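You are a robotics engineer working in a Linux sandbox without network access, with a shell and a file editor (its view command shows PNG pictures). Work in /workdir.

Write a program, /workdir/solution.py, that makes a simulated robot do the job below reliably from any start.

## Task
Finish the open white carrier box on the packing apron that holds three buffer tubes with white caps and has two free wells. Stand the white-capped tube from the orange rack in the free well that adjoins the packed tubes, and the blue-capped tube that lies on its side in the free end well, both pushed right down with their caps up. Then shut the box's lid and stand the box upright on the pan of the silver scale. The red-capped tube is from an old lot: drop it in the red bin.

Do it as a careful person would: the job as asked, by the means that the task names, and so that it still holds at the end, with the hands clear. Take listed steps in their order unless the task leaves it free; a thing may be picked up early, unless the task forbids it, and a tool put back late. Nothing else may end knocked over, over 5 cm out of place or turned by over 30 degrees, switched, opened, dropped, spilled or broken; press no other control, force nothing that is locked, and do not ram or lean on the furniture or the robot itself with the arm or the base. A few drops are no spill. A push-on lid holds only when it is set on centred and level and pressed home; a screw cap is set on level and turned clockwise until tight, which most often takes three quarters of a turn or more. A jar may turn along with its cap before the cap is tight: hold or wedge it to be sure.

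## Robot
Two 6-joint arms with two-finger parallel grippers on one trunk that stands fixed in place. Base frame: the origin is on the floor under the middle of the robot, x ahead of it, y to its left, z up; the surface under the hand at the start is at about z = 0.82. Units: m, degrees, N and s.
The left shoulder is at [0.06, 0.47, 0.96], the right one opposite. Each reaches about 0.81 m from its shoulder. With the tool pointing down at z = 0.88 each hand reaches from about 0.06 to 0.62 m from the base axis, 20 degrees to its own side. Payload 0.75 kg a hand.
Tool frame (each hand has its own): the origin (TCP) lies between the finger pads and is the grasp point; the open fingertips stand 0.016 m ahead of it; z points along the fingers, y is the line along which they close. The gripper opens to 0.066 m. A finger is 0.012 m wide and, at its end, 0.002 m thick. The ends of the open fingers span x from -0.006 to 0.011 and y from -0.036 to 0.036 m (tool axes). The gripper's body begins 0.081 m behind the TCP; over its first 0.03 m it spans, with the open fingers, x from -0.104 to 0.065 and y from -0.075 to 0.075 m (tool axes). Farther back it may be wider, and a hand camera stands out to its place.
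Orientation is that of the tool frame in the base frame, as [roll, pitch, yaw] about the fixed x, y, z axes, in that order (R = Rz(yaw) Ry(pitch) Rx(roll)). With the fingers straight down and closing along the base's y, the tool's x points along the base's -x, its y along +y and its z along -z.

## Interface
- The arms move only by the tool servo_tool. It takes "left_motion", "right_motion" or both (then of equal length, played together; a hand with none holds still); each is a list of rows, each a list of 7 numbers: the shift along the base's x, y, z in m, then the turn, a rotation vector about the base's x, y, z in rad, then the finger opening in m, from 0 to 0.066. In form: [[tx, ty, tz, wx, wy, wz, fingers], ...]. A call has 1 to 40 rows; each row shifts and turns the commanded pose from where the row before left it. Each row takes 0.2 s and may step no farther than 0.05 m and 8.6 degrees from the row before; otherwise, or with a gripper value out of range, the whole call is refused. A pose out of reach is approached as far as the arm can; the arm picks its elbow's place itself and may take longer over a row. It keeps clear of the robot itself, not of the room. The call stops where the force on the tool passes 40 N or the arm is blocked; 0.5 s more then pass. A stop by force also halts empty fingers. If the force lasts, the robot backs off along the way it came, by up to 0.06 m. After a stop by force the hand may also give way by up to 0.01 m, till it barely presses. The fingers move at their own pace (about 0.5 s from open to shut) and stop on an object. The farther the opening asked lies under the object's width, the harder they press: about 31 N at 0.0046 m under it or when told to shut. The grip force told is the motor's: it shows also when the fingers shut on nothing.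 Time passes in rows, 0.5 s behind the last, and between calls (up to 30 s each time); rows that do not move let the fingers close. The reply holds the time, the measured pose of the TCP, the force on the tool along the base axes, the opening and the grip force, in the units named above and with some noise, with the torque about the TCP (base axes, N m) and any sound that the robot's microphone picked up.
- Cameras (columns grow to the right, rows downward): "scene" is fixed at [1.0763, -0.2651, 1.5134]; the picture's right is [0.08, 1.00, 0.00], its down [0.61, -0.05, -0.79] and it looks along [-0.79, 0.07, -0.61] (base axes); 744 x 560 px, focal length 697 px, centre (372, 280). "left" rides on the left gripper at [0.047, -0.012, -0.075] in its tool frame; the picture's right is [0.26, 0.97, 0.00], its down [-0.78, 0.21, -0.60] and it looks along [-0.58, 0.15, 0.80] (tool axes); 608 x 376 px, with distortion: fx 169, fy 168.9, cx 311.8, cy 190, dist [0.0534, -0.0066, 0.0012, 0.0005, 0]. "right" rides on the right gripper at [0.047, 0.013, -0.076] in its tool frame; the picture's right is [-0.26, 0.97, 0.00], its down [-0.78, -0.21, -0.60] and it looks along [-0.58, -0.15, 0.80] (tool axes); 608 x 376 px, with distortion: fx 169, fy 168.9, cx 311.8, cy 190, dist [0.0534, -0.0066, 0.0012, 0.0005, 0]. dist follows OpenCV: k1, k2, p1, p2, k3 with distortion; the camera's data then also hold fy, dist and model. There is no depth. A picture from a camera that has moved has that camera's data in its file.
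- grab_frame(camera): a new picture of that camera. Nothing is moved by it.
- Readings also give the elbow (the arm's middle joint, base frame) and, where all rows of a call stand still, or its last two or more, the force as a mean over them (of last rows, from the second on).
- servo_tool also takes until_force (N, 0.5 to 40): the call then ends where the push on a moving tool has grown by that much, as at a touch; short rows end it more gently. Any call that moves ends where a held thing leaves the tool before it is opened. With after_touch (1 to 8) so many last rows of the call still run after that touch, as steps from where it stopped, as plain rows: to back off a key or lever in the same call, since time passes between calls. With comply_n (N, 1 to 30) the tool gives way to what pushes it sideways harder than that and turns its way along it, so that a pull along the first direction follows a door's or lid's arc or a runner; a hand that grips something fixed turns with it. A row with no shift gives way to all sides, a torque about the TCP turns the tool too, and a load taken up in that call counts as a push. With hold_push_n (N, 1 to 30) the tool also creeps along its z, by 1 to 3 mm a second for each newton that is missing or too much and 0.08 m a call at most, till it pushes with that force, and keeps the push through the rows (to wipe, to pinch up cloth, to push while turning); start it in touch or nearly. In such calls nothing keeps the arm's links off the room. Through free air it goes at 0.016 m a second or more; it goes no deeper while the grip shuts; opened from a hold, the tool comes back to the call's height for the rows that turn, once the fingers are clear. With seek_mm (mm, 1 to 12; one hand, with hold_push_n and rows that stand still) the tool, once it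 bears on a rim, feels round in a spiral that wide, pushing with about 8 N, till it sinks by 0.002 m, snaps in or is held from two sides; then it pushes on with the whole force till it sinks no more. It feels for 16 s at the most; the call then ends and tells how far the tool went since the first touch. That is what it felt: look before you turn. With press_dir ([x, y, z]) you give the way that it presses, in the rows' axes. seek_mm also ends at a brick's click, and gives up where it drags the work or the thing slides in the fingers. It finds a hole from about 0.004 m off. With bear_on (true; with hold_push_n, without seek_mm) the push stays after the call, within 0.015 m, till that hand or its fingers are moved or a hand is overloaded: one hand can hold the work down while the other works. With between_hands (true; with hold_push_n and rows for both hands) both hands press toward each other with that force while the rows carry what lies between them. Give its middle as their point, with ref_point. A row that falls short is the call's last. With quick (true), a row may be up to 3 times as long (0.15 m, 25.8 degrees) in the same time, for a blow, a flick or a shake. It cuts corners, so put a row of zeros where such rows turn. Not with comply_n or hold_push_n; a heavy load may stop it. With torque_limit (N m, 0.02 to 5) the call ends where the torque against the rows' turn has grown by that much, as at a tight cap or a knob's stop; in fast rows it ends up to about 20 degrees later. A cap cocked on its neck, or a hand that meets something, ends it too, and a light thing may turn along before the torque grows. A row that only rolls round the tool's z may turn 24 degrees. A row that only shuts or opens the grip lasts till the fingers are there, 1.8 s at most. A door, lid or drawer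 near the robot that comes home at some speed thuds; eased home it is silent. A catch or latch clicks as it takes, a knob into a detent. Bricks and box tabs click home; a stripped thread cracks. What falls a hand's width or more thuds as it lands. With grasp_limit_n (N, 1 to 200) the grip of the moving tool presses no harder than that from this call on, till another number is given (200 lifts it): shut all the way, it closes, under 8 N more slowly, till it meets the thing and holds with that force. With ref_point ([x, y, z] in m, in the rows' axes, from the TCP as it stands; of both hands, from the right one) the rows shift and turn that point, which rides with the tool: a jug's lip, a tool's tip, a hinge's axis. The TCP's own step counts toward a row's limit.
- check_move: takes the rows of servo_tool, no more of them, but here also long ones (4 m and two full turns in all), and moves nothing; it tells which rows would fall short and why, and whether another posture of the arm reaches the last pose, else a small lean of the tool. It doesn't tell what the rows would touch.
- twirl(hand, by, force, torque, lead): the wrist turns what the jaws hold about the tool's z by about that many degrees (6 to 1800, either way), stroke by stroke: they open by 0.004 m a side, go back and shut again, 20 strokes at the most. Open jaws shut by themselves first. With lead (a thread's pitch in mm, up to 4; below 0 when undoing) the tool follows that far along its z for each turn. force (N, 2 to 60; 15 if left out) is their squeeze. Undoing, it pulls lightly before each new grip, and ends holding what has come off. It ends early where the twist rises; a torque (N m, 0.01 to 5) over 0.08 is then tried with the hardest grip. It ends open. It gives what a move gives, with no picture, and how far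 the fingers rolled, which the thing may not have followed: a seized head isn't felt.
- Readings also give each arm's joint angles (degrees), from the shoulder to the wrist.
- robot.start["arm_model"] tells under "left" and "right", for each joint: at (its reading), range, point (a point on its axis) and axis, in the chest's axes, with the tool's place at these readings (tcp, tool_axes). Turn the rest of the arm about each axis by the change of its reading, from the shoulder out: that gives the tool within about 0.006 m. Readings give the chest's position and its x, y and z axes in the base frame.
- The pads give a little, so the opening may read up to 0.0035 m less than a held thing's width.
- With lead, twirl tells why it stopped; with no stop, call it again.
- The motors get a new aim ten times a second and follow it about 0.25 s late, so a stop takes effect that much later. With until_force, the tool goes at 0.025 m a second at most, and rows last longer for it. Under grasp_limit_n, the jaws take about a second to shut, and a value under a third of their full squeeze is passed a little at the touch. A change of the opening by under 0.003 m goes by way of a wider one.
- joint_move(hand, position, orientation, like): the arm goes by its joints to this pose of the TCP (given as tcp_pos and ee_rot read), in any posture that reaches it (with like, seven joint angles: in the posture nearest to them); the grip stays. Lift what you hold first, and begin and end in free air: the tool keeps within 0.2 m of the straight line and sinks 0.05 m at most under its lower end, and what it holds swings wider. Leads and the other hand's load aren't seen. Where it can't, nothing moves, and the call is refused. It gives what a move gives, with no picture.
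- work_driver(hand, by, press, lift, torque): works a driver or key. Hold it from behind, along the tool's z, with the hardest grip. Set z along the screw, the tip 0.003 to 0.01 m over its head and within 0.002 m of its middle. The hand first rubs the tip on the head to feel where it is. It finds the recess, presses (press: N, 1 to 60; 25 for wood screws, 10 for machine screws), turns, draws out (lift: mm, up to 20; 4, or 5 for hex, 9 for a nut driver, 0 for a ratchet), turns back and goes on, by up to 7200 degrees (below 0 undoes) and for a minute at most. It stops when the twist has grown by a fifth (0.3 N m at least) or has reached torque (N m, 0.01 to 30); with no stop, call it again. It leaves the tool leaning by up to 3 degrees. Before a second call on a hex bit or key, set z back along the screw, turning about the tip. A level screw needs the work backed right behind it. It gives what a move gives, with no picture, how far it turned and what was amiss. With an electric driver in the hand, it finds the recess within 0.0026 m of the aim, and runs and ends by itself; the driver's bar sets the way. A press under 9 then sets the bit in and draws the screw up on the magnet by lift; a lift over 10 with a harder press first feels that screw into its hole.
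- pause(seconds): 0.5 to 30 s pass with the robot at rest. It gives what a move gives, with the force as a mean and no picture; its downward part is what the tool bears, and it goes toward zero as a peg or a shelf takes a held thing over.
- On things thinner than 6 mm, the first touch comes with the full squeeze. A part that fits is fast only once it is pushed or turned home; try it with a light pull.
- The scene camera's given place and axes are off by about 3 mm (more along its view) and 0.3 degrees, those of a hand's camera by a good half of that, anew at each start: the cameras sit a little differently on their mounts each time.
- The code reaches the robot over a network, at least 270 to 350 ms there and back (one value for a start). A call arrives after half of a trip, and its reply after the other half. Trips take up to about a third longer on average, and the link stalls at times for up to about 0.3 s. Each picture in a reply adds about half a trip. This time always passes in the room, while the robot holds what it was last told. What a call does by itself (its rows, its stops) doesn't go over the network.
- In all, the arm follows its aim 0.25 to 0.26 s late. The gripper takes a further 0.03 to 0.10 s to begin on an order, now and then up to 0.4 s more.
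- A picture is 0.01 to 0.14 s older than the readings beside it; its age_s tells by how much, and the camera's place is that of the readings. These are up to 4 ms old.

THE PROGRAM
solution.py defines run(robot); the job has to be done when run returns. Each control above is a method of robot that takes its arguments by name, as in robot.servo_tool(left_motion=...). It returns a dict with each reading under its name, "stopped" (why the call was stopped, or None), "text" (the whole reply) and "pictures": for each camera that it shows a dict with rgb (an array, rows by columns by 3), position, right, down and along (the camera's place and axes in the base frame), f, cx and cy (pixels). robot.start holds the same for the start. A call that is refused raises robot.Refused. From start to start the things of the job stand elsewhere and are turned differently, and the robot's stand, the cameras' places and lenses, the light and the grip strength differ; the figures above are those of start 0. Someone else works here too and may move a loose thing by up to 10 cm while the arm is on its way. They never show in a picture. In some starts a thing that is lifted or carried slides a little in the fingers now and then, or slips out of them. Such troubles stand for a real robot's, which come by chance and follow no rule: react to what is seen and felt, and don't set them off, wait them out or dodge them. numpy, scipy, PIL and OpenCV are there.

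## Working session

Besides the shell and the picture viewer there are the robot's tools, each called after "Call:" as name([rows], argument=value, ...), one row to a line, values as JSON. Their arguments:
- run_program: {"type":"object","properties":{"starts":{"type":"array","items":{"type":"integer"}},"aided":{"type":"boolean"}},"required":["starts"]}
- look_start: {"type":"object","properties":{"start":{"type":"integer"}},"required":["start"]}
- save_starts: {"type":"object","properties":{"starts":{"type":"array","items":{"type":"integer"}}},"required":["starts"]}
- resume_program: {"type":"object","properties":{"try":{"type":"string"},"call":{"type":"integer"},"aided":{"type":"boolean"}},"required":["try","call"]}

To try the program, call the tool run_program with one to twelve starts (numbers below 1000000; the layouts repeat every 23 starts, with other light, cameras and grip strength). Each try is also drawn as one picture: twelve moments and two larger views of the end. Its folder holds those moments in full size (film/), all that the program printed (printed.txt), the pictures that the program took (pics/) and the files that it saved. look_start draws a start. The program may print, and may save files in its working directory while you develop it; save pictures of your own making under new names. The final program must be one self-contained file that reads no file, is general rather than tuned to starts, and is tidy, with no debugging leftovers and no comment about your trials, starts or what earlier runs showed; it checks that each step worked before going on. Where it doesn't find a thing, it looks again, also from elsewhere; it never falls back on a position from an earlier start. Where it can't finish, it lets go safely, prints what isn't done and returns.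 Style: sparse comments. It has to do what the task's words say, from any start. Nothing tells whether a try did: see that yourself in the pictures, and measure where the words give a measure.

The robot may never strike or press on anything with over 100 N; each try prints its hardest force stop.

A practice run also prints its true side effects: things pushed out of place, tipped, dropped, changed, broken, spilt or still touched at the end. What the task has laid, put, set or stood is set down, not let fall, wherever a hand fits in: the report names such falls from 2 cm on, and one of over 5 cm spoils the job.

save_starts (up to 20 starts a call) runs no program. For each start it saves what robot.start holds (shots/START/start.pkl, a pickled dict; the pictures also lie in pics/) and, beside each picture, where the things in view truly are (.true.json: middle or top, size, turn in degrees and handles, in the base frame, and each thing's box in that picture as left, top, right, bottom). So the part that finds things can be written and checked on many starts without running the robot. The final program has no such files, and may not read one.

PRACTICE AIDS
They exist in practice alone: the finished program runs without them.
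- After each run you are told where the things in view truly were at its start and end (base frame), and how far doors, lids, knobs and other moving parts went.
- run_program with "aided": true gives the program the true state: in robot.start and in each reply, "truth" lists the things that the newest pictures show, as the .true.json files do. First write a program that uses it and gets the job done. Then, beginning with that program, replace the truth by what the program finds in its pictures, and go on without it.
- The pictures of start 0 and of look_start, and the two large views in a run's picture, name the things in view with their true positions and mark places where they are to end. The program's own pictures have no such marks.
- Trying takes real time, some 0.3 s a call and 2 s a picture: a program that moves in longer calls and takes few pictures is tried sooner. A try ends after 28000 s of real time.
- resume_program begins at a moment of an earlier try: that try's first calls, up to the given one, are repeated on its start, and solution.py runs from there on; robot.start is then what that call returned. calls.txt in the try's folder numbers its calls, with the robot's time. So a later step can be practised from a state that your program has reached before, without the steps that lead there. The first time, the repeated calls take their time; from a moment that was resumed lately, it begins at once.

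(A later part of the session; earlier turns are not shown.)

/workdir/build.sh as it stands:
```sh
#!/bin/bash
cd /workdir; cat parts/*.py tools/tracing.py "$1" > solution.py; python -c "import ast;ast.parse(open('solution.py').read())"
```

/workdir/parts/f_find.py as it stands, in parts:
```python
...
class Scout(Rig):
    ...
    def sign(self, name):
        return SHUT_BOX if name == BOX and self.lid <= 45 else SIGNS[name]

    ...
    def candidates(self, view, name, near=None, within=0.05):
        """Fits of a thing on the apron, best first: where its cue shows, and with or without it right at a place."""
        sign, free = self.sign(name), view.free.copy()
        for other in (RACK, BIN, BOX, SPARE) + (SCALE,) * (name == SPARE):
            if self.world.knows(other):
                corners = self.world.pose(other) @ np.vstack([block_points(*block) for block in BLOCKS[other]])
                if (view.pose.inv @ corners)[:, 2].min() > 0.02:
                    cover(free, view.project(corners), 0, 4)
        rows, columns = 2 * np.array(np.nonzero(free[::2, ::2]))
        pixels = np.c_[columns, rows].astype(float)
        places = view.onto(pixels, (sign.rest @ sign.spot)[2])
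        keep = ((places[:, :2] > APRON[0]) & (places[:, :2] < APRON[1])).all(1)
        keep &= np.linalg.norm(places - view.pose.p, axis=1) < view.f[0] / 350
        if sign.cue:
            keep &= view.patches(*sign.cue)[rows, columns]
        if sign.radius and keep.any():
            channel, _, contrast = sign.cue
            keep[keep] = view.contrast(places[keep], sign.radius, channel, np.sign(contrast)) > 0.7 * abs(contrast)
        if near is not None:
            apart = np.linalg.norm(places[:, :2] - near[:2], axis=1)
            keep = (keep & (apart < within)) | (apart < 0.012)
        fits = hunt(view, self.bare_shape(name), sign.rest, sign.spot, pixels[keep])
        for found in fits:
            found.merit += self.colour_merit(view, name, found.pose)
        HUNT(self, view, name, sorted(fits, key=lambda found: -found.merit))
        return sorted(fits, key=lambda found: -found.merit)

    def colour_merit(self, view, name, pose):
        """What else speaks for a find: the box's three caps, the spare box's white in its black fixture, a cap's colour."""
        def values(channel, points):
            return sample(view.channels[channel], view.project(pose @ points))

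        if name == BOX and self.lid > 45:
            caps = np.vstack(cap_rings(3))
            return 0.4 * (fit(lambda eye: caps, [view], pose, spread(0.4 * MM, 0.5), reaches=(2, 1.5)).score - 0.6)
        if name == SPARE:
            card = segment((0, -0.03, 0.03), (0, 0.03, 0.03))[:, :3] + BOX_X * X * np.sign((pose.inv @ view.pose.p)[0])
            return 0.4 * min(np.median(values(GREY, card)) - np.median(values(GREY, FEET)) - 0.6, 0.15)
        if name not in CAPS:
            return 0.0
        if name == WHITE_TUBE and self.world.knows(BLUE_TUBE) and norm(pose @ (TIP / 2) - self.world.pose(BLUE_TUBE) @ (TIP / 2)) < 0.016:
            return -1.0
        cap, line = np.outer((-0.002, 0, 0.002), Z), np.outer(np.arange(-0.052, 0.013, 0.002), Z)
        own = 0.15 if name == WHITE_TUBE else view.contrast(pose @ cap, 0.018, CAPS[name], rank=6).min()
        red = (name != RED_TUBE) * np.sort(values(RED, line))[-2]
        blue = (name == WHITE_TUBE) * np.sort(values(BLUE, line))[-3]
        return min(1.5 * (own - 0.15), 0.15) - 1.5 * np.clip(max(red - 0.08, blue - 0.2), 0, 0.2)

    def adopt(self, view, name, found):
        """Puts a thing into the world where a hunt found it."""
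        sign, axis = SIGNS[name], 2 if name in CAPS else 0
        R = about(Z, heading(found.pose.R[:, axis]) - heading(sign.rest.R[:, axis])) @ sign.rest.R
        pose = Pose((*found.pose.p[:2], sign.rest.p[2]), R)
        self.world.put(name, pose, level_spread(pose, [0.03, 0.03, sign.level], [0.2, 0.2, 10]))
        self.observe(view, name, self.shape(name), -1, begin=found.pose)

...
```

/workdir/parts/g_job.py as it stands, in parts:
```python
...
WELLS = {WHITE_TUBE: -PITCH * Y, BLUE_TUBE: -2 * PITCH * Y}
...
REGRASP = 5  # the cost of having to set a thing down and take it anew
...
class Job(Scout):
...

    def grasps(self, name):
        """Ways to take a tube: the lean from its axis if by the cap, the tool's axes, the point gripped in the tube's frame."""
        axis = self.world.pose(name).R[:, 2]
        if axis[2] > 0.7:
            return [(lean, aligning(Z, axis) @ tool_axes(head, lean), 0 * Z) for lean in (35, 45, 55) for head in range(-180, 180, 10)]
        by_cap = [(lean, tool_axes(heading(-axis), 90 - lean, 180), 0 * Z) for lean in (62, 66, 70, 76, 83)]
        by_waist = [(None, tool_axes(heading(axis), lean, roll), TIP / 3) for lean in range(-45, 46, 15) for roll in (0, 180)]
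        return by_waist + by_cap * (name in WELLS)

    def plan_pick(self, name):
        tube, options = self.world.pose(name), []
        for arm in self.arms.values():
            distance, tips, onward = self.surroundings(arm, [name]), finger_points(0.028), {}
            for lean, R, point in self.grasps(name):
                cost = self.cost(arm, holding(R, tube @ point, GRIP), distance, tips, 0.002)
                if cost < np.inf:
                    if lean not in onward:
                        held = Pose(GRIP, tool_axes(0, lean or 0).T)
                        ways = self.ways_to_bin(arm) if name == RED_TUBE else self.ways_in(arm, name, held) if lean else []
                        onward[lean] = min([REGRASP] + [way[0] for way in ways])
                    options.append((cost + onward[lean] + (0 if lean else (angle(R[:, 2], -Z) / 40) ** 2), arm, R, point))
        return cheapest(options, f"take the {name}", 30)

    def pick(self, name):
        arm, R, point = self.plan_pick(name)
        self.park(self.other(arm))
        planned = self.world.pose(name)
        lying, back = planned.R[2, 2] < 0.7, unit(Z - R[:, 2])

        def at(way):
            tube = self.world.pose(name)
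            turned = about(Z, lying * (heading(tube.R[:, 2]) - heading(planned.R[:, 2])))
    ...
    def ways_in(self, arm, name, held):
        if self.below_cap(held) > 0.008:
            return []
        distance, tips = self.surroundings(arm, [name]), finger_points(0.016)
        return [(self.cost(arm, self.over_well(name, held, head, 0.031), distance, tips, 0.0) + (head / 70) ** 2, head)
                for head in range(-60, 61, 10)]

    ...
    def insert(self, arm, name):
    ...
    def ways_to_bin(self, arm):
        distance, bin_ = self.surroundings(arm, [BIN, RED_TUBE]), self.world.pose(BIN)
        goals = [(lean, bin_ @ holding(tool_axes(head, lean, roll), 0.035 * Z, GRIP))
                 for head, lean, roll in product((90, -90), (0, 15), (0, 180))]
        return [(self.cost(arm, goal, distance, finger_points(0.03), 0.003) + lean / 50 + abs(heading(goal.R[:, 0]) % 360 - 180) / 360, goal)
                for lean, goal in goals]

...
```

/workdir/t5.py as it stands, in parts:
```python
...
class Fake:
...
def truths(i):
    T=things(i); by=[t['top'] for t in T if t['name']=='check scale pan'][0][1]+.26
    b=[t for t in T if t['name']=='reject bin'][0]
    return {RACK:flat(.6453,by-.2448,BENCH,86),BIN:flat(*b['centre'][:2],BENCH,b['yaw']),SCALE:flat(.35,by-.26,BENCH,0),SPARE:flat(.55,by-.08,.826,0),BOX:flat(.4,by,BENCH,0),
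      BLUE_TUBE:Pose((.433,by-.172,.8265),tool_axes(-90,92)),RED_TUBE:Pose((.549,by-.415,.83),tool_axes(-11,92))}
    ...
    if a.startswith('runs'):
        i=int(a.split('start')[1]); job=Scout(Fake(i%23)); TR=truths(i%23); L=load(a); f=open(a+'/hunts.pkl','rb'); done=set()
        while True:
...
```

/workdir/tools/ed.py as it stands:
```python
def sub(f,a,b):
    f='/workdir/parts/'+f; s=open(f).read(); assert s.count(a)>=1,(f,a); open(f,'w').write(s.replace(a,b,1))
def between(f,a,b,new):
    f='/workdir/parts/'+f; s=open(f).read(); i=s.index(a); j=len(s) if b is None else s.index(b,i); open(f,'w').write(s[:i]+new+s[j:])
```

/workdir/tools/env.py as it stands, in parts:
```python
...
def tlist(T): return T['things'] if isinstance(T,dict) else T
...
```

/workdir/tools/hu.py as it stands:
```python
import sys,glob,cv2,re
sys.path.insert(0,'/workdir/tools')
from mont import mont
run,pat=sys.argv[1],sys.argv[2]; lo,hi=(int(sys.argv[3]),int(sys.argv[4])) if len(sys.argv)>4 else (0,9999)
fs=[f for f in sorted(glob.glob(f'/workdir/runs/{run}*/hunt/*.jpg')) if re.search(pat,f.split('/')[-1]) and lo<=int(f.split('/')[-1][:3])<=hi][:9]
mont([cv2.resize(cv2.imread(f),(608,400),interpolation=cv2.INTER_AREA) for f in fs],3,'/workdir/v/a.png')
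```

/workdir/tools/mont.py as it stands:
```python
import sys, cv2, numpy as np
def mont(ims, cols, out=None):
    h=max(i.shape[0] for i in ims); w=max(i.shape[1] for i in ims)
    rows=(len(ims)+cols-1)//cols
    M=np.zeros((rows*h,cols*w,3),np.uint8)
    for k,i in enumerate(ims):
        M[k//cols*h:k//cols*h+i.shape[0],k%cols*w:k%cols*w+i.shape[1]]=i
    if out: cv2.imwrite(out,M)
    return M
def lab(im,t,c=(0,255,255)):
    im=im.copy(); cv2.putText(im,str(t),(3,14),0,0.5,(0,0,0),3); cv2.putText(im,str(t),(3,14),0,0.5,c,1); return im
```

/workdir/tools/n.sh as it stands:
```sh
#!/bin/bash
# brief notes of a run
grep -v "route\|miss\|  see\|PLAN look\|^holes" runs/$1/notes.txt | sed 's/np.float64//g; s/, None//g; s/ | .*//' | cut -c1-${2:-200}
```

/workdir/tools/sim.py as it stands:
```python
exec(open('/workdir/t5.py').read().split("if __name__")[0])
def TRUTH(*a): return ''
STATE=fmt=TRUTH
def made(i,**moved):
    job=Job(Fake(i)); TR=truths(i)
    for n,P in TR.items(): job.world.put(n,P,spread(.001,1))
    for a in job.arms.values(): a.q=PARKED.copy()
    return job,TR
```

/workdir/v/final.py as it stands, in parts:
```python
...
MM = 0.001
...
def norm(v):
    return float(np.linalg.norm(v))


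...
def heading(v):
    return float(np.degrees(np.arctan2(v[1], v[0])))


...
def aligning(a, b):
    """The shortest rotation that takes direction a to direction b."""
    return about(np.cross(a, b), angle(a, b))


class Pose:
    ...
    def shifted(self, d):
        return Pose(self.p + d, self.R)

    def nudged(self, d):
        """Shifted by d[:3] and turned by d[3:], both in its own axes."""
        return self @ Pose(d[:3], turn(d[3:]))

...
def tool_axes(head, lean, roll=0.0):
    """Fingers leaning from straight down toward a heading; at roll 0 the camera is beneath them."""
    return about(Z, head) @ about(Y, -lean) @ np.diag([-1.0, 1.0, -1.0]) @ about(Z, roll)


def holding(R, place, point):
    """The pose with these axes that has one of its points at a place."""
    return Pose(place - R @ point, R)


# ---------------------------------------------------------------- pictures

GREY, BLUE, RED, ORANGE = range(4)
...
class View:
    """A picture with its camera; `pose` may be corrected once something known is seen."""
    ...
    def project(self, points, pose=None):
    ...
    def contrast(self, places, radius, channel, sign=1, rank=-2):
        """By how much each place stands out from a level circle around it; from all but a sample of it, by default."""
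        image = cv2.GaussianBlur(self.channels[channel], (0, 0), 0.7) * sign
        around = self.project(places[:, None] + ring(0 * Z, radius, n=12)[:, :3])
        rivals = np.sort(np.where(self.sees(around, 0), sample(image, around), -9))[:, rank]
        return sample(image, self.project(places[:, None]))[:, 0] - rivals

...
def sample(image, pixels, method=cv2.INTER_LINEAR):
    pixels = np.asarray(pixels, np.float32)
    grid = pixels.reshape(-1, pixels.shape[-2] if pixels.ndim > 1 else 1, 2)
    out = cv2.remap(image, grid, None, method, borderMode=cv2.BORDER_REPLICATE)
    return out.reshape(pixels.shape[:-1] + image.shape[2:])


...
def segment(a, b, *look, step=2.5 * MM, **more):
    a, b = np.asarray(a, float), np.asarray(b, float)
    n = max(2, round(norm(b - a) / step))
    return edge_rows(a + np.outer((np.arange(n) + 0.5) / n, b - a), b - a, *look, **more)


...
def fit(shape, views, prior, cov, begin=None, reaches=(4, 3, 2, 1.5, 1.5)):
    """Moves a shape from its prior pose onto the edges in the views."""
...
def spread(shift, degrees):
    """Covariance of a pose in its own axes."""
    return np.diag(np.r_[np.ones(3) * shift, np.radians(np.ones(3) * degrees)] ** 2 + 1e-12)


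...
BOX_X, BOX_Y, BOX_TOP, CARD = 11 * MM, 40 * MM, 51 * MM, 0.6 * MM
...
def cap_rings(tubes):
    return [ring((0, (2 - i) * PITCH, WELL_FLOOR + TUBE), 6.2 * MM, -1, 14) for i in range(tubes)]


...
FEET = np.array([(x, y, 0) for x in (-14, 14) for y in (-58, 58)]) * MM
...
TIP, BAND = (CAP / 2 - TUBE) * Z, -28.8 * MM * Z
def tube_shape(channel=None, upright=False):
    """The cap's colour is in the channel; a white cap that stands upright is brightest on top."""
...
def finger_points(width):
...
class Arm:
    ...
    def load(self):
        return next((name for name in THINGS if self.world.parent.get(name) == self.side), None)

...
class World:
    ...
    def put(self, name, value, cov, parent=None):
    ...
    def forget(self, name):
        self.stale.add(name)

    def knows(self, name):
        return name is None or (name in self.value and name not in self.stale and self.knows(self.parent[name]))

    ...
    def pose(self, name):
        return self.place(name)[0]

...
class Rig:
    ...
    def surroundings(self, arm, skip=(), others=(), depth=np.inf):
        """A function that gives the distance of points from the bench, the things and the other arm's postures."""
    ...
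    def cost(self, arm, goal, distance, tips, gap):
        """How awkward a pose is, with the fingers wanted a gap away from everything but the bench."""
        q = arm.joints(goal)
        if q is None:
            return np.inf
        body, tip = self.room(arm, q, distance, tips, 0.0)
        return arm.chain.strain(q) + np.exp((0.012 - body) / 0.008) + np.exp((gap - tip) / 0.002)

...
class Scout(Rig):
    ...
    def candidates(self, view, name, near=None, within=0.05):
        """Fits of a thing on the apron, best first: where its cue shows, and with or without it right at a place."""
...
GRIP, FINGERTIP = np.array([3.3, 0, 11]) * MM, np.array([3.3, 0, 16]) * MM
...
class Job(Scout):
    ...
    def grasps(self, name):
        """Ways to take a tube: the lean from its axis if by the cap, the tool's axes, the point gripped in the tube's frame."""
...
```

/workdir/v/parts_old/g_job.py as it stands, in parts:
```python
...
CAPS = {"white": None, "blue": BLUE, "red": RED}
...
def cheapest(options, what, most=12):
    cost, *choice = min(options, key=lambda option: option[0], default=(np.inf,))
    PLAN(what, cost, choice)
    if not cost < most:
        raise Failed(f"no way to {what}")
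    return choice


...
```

View /workdir/v/a.png

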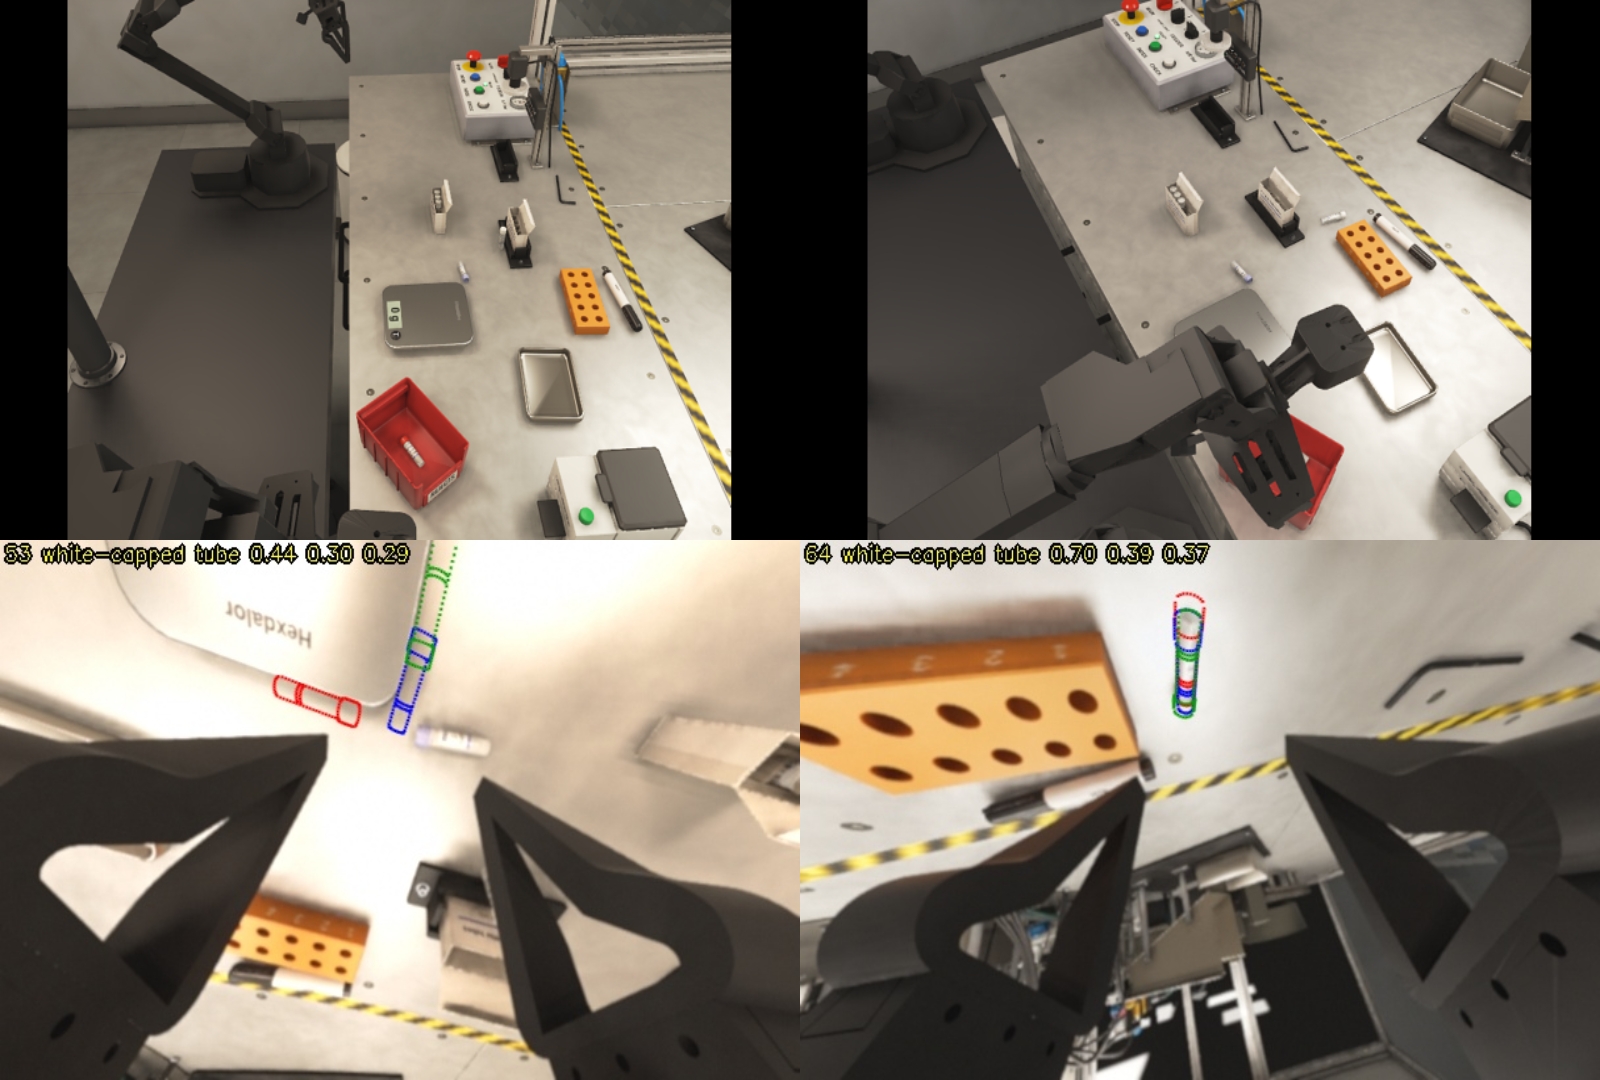

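```bash
cd /workdir && tools/n.sh 025_start48 150 | grep -a "white\|scale" | sed -n 1,30p; python tools/hu.py 025_start48 scale; cat > t6.py <<'E'
exec(open('/workdir/tools/sim.py').read())
job,TR=made(2)
for hd in (-137-90,-137+90,-137,43):
  job.world.put(WHITE_TUBE,Pose((.64,-.109,.8265),tool_axes(hd,92)),spread(.001,1))
  tube=job.world.pose(WHITE_TUBE)
  arm=job.arms['right']; distance,tips=job.surroundings(arm,[WHITE_TUBE]),finger_points(.028)
  print(hd,[round(job.cost(arm,holding(R,tube@p,GRIP),distance,tips,.002),1) for lean,R,p in job.grasps(WHITE_TUBE)])
E
OMP_NUM_THREADS=1 python t6.py | sed 's/np.float64//g'
```

```text
HUNT 3 s scale 0.30 (0.669 -0.221 90)
HUNT 5 r scale 0.23 (0.517 -0.393 178)
HUNT 7 s scale 0.31 (0.673 -0.217 90)
HUNT 9 l scale 0.26 (0.554 0.236 -88)
HUNT 11 l scale 0.24 (0.361 -0.080 86)
HUNT 13 l scale 0.27 (0.481 0.013 -1)
HUNT 16 r scale 0.55 (0.362 -0.237 -1)
STEP stand the white-capped tube in its well 24 156.5
PLAN take the white-capped tube 0.04 ['right', 'h50 l45', '']
PLAN put the white-capped tube in 0.03 [0]
FAULT drop white-capped tube [ 0.5799 -0.1111  1.0308] 40
TROUBLE Lost('the white-capped tube is not where it was') 42
HUNT 48 s white-capped tube 0.35 (0.530 -0.113 179)
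HUNT 50 r white-capped tube 0.30 (0.525 -0.113 -178)
HUNT 52 r white-capped tube 0.35 (0.525 -0.031 -92)
HUNT 55 l white-capped tube 0.29 (0.526 0.015 -178)
HUNT 57 l white-capped tube 0.30 (0.496 0.030 87)
HUNT 60 r white-capped tube 0.37 (0.523 -0.082 -94)
HUNT 62 r white-capped tube 0.26 (0.513 -0.071 -97)
HUNT 64 r white-capped tube 0.70 (0.663 -0.110 -12)
PLAN take the white-capped tube 68.09 ['right', 'h-12 l45', '']
TROUBLE Unreachable('no way to take the white-capped tube') 64
PLAN take the white-capped tube 68.09 ['right', 'h-12 l45', '']
TROUBLE Unreachable('no way to take the white-capped tube') 64
PLAN take the white-capped tube 68.09 ['right', 'h-12 l45', '']
TROUBLE Unreachable('no way to take the white-capped tube') 64
PLAN take the white-capped tube 68.09 ['right', 'h-12 l45', '']
TROUBLE Unreachable('no way to take the white-capped tube') 64
PLAN take the white-capped tube 68.09 ['right', 'h-12 l45', '']
TROUBLE Unreachable('no way to take the white-capped tube') 64
-227 [inf, inf, inf, inf, inf, inf, inf, inf, inf, inf, inf, inf, inf, inf, inf, inf, inf, inf, inf]
-47 [inf, inf, inf, inf, inf, inf, inf, inf, inf, inf, inf, inf, inf, inf, inf, inf, inf, inf, inf]
-137 [(9.0), (11.3), (14.8), inf, inf, inf, inf, inf, inf, inf, inf, inf, inf, inf, (7.4), inf, inf, inf, inf]
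43 [inf, inf, inf, inf, inf, inf, inf, inf, inf, inf, (18.4), (12.8), (32.8), (54.9), inf, inf, inf, inf, inf]
```

View /workdir/v/a.png

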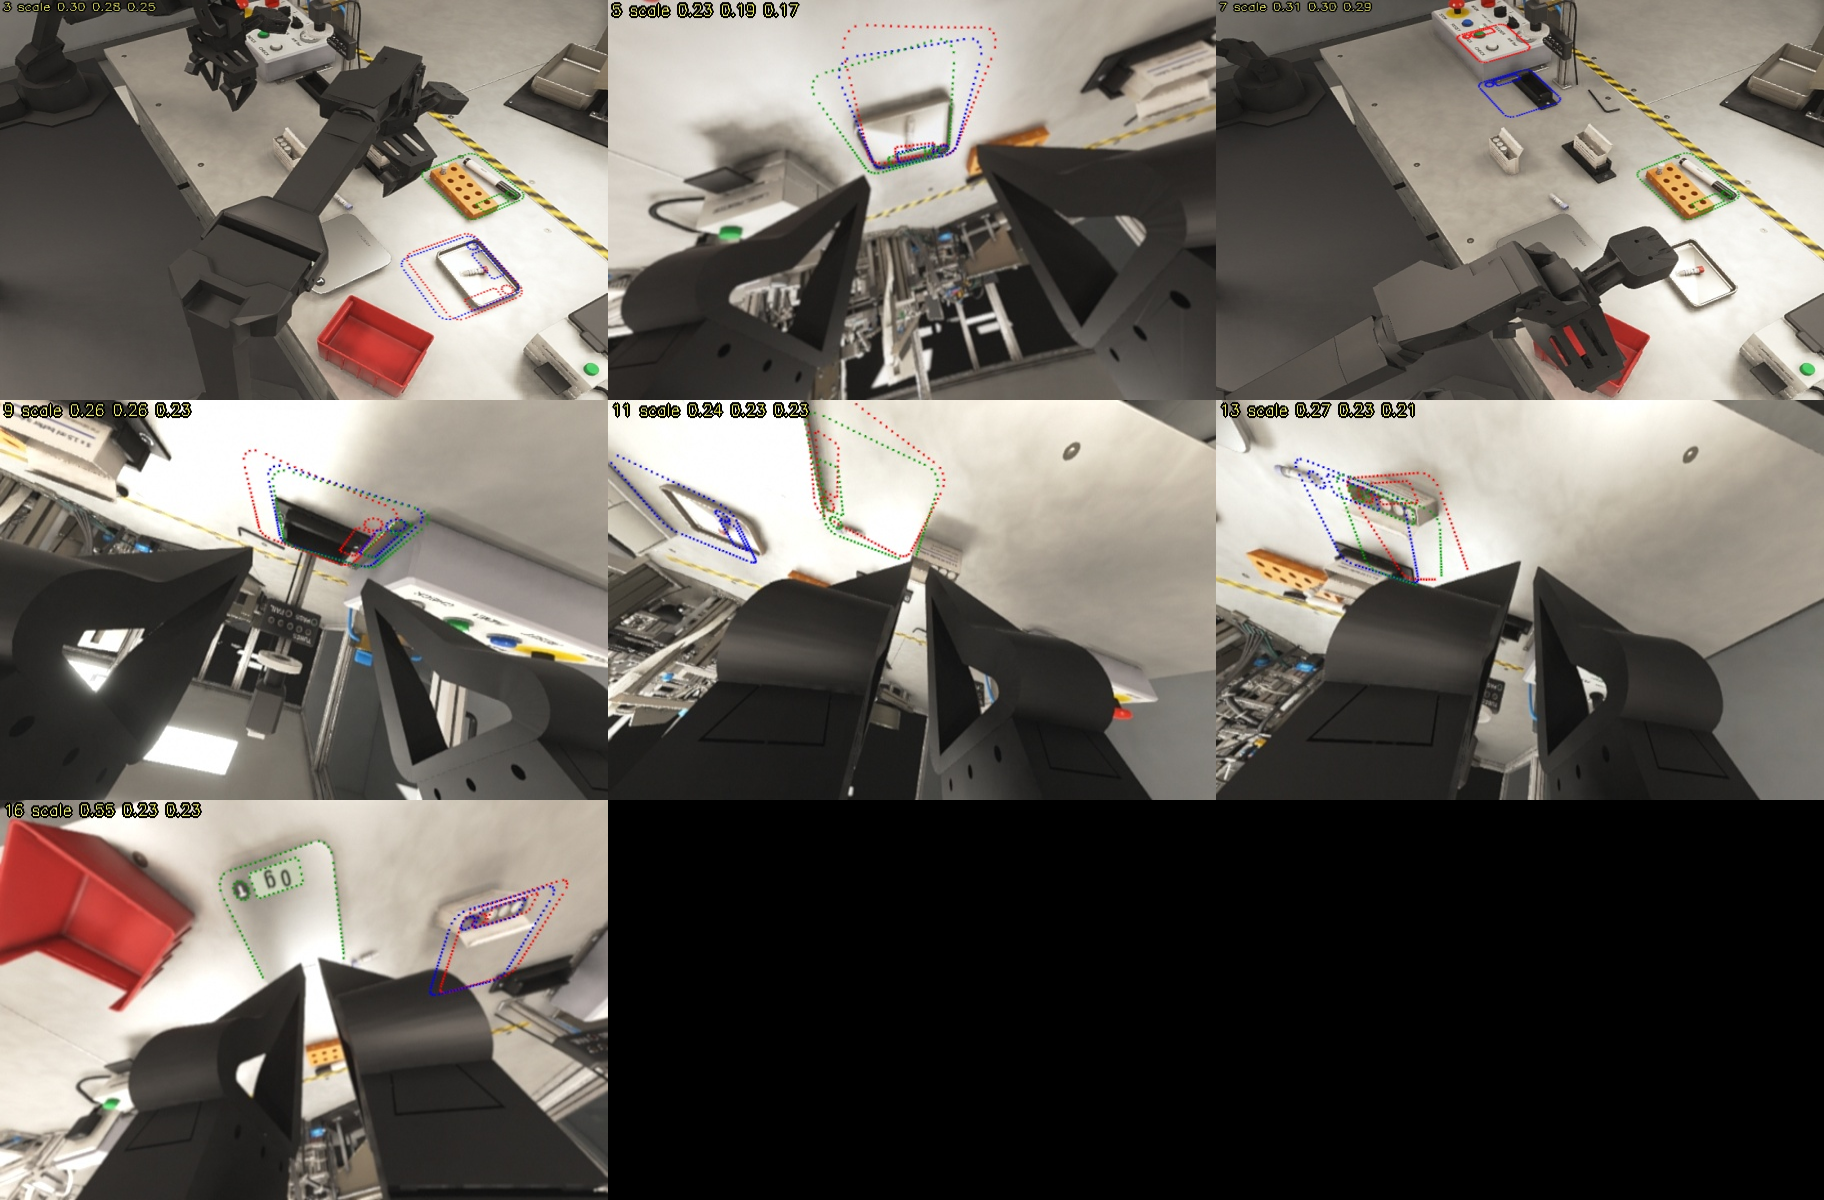

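```bash
cd /workdir && cat > t8.py <<'E'
exec(open('/workdir/tools/sim.py').read())
import pickle
out=[]
for a in sorted(glob.glob('runs/02[45]*')):
    i=int(a.split('start')[1]); job=Scout(Fake(i%23)); TR=truths(i%23); L=load(a); f=open(a+'/hunts.pkl','rb')
    for n in (RACK,BIN,SCALE,SPARE,BOX,BLUE_TUBE): job.world.put(n,TR[n].shifted(.004*X),spread(.001,1))
    W=[(k,np.array(t['centre'])) for k,(n,kw,r) in enumerate(L) for t in tlist(r.get('truth') or []) if t['name']=='packed small tube' and t['centre'][2]<.83]
    while True:
        try: k,cam,name,P,free=pickle.load(f)
        except EOFError: break
        if name!=WHITE_TUBE: continue
        v=View(L[k][2]['pictures'][cam.split()[0]]); v.pose=Pose(*P); v.camera=cam; v.free=np.unpackbits(free)[:v.free.size].reshape(v.free.shape)
        true=min(W,key=lambda w:abs(w[0]-k))[1] if W else np.array([.52,.242,.8])
        F=job.candidates(v,name,true,.17); s=''
        for x in F[:3]+[x for x in F[3:] if norm((x.pose@(TIP/2)-true)[:2])<.02][:1]:
            ok=norm((x.pose@(TIP/2)-true)[:2])<.02
            b=[fit(tube_shape(),[v],x.pose.nudged(np.r_[0,0,d*.05,0,0,0]),spread(.3*MM,.5),reaches=(1.5,)).score for d in (-1,1)]
            s+=' |%s %.2f b%.2f %.2f'%('*' if ok else ' ',x.merit,*b)
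        print(a[5:],k,cam[0],'%.2f'%norm(v.pose.p-true),s,flush=True)
E
OMP_NUM_THREADS=1 python t8.py
```

```text
024_start43 34 s 1.18  |* 0.64 b0.30 0.22 |  0.42 b0.28 0.27 |  0.39 b0.25 0.18 |* 0.37 b0.17 0.33
024_start43 36 l 0.14  |* 0.45 b0.28 0.07 |* 0.30 b0.06 0.23 |* 0.30 b0.16 0.26
024_start46 53 s 1.18  |  0.37 b0.10 0.08 |  0.35 b0.18 0.17 |  0.26 b0.06 0.34
024_start46 55 r 0.20  |  0.50 b0.22 0.14 |  0.50 b0.16 0.34 |* 0.50 b0.28 0.11 |* 0.35 b0.09 0.11
024_start47 35 s 0.79  |  0.44 b0.31 0.43 |  0.43 b0.27 0.53 |  0.42 b0.44 0.11 |* 0.40 b0.06 0.17
024_start47 37 r 0.20  |  0.54 b0.44 0.33 |  0.53 b0.41 0.26 |  0.51 b0.45 0.00 |* 0.46 b0.25 0.15
024_start47 39 r 0.19  |* 0.42 b0.13 0.21 |* 0.35 b0.16 0.22 |  0.35 b0.01 0.08
024_start47 42 l 0.30  |  0.45 b0.00 0.39 |  0.33 b0.33 0.04 |  0.32 b0.15 0.21
024_start47 44 l 0.18  |* 0.43 b0.10 0.16 |  0.32 b0.37 0.08 |  0.30 b0.13 0.07 |* 0.29 b0.11 0.25
024_start47 46 l 0.34  |  0.46 b0.23 0.31 |  0.37 b0.35 0.19 |  0.34 b0.44 0.12
024_start47 48 s 0.79  |  0.42 b0.44 0.11 |* 0.42 b0.08 0.21 |  0.41 b0.44 0.06
024_start47 50 l 0.15  |* 0.45 b0.16 0.25 |  0.37 b0.00 0.08 |* 0.36 b0.22 0.12
025_start43 27 s 1.22  |  0.42 b0.45 0.20 |  0.34 b0.15 0.17 |  0.33 b0.11 0.11
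025_start43 29 l 0.17  |  0.37 b0.16 0.21 |  0.33 b0.30 0.25 |  0.31 b0.14 0.15 |* 0.18 b0.18 0.15
025_start43 31 l 0.30  |  0.37 b0.30 0.09 |  0.29 b0.22 0.18 |  0.26 b0.39 0.12
025_start43 33 l 0.28  |  0.44 b0.38 0.12 |  0.41 b0.09 0.48 |  0.41 b0.12 0.45
025_start43 35 l 0.22  |  0.37 b0.14 0.27 |  0.28 b0.21 0.10 |  0.16 b0.10 0.11
025_start43 37 l 0.38  |  0.40 b0.26 0.19 |  0.31 b0.15 0.22 |  0.28 b0.15 0.20
025_start43 39 l 0.27  |  0.27 b0.30 0.09 |  0.26 b0.13 0.09 |  0.04 b0.10 0.16
025_start43 41 l 0.27  |  0.31 b0.25 0.07 |  0.31 b0.20 0.14 |  0.30 b0.29 0.12
025_start43 43 l 0.33  |  0.37 b0.23 0.10 |  0.32 b0.20 0.12 |  0.31 b0.06 0.16 |* 0.27 b0.16 0.11
025_start43 45 l 0.42  |  0.42 b0.21 0.30 |  0.39 b0.12 0.20 |  0.35 b0.16 0.15
025_start43 47 l 0.20  |  0.32 b0.12 0.10 |  0.29 b0.32 0.06 |  0.28 b0.19 0.27 |* 0.23 b0.19 0.16
025_start43 49 l 0.33  |  0.31 b0.27 0.10 |  0.26 b0.16 0.21 |* 0.24 b0.20 0.13 |* 0.15 b0.17 0.09
025_start43 51 l 0.47  |  0.38 b0.34 0.41 |  0.38 b0.32 0.13 |  0.37 b0.35 0.32
025_start43 53 l 0.22  |  0.39 b0.40 0.18 |  0.24 b0.00 0.16 |  0.21 b0.27 0.16
025_start46 50 s 1.14  |  0.41 b0.30 0.27 |  0.37 b0.21 0.18 |  0.34 b0.10 0.14
025_start46 52 l 0.26  |  0.54 b0.19 0.19 |  0.41 b0.14 0.32 |  0.36 b0.34 0.12
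025_start46 54 l 0.23  |* 0.44 b0.12 0.00 |* 0.39 b0.21 0.08 |* 0.28 b0.12 0.00 |* 0.27 b0.00 0.13
025_start46 56 l 0.27  |  0.38 b0.23 0.29 |  0.35 b0.13 0.16 |* 0.33 b0.11 0.06 |* 0.31 b0.11 0.10
025_start46 59 r 0.13  |  0.30 b0.06 0.04 |  0.29 b0.19 0.08 |  0.26 b0.08 0.13
025_start46 61 r 0.15  |* 0.57 b0.11 0.13 |  0.38 b0.00 0.15 |* 0.35 b0.07 0.10 |* 0.34 b0.12 0.11
Still running in the background as job /tmp/bash_jobs.1000/8588504df3e2 (pid 7477).
```

```bash
cd /workdir && kill -- -$(cat /tmp/bash_jobs.1000/8588504df3e2/pid); tail -n +33 /tmp/bash_jobs.1000/8588504df3e2/stdout; cat > t6.py <<'E'
import sys; sys.path.insert(0,'tools')
from ed import *
between('f_find.py','    def colour_merit','    def adopt','''    def further_merit(self, view, name, pose):
        """What else speaks for a find: the box's three caps, the spare box's white in its black fixture,
        a cap's colour, that a white tube's edges end with it."""
        def values(channel, points):
            return sample(view.channels[channel], view.project(pose @ points))

        def score(shape, at):
            return fit(shape, [view], at, spread(0.4 * MM, 0.5), reaches=(2, 1.5)).score

        if name == BOX and self.lid > 45:
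            return 0.4 * (score(lambda eye: np.vstack(cap_rings(3)), pose) - 0.6)
        if name == SPARE:
            card = segment((0, -0.03, 0.03), (0, 0.03, 0.03))[:, :3] + BOX_X * X * np.sign((pose.inv @ view.pose.p)[0])
            return 0.4 * min(np.median(values(GREY, card)) - np.median(values(GREY, FEET)) - 0.6, 0.15)
        if name not in CAPS:
            return 0.0
        line = np.outer(np.arange(-0.052, 0.013, 0.002), Z)
        red = (name != RED_TUBE) * 1.5 * np.clip(np.sort(values(RED, line))[-2] - 0.08, 0, 0.2)
        if name != WHITE_TUBE:
            own = view.contrast(pose @ np.outer((-0.002, 0, 0.002), Z), 0.018, CAPS[name], rank=6).min()
            return min(1.5 * (own - 0.15), 0.15) - red
        if self.world.knows(BLUE_TUBE) and norm(pose @ (TIP / 2) - self.world.pose(BLUE_TUBE) @ (TIP / 2)) < 0.02:
            return -1.0
        beyond = max(score(tube_shape(), pose.shifted(way * pose.R[:, 2])) for way in (-0.05, 0.05))
        return -red - max(beyond - 0.27, 0)

''')
sub('f_find.py','self.colour_merit(','self.further_merit(')
between('g_job.py','    def grasps(','    def pick(','''    def grasps(self, name):
        """Ways to take a tube: a cost, the lean from its axis if by the cap, the tool's axes, the point gripped."""
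        axis = self.world.pose(name).R[:, 2]
        if axis[2] > 0.7:
            return [(0, lean, aligning(Z, axis) @ tool_axes(head, lean), 0 * Z)
                    for lean, head in product((35, 45, 55), range(-180, 180, 10))]
        by_cap = [(0, lean, tool_axes(heading(-axis), 90 - lean, 180), 0 * Z) for lean in (62, 66, 70, 76, 83)]
        by_waist = [((lean / 40) ** 2 + (skew / 15) ** 2, None, tool_axes(heading(axis) + skew, lean, roll), TIP / 3)
                    for skew, lean, roll in product((0, 20, -20, 38, -38), range(-45, 46, 15), (0, 180))]
        return by_waist + by_cap * (name in WELLS)

    def plan_pick(self, name):
        tube, options = self.world.pose(name), []
        for arm in self.arms.values():
            distance, tips, onward = self.surroundings(arm, [name]), finger_points(0.028), {}
            for cost, lean, R, point in self.grasps(name):
                cost += self.cost(arm, holding(R, tube @ point, GRIP), distance, tips, 0.002)
                if cost < np.inf:
                    if lean not in onward:
                        held = Pose(GRIP, tool_axes(0, lean or 0).T)
                        ways = self.ways_to_bin(arm) if name == RED_TUBE else self.ways_in(arm, name, held) if lean else []
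                        onward[lean] = min([REGRASP] + [way[0] for way in ways])
                    options.append((cost + onward[lean], arm, R, point))
        return cheapest(options, f"take the {name}", 30)

''')
E
python t6.py; cat > t6.py <<'E'
exec(open('/workdir/tools/sim.py').read())
R=[]
def PLAN(what,cost,choice): R.append(cost)
job,TR=made(0)
job.world.forget(BLUE_TUBE)
for y in (.1,0,-.1,-.2):
  for x in (.47,.6,.66):
    s=''
    for hd in range(0,360,45):
        job.world.put(WHITE_TUBE,Pose((x+.02*np.cos(np.radians(hd)),y+.02*np.sin(np.radians(hd)),.8265),tool_axes(hd,92)),spread(.001,1))
        with suppress(Failed): job.plan_pick(WHITE_TUBE)
        s+='%5.0f'%min(R[-1],99)
    print(x,y,s,flush=True)
E
OMP_NUM_THREADS=1 timeout 500 python t6.py
```

```text
025_start47 29 s 0.78  |* 0.53 b0.09 0.26 |  0.43 b0.44 0.05 |  0.41 b0.43 0.12 |* 0.36 b0.10 0.29
0.47 0.1     6    1    0    7    5    6    6    7
0.6 0.1    11   28    8    0    4   24    8    6
0.66 0.1    11   99   14    4   12   99   15    8
0.47 0     9    6    2   10    1    6    1   11
0.6 0    99   99   99   99   99   99   99   99
0.66 0    99   99   99   99   99   99   99   99
0.47 -0.1     5    5    5    1    0    5    0    1
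0.6 -0.1    12    9    9   24    4    0   10   28
0.66 -0.1    99   99   99   99   99   99   99   99
0.47 -0.2     1    1    0    0    0    1    0    0
0.6 -0.2     8   15   26    2    0    0   30   13
0.66 -0.2    99   99   99   99   99   99   99   99
```

```bash
cd /workdir && ./build.sh exp0.py
```

```text
(no output)
```

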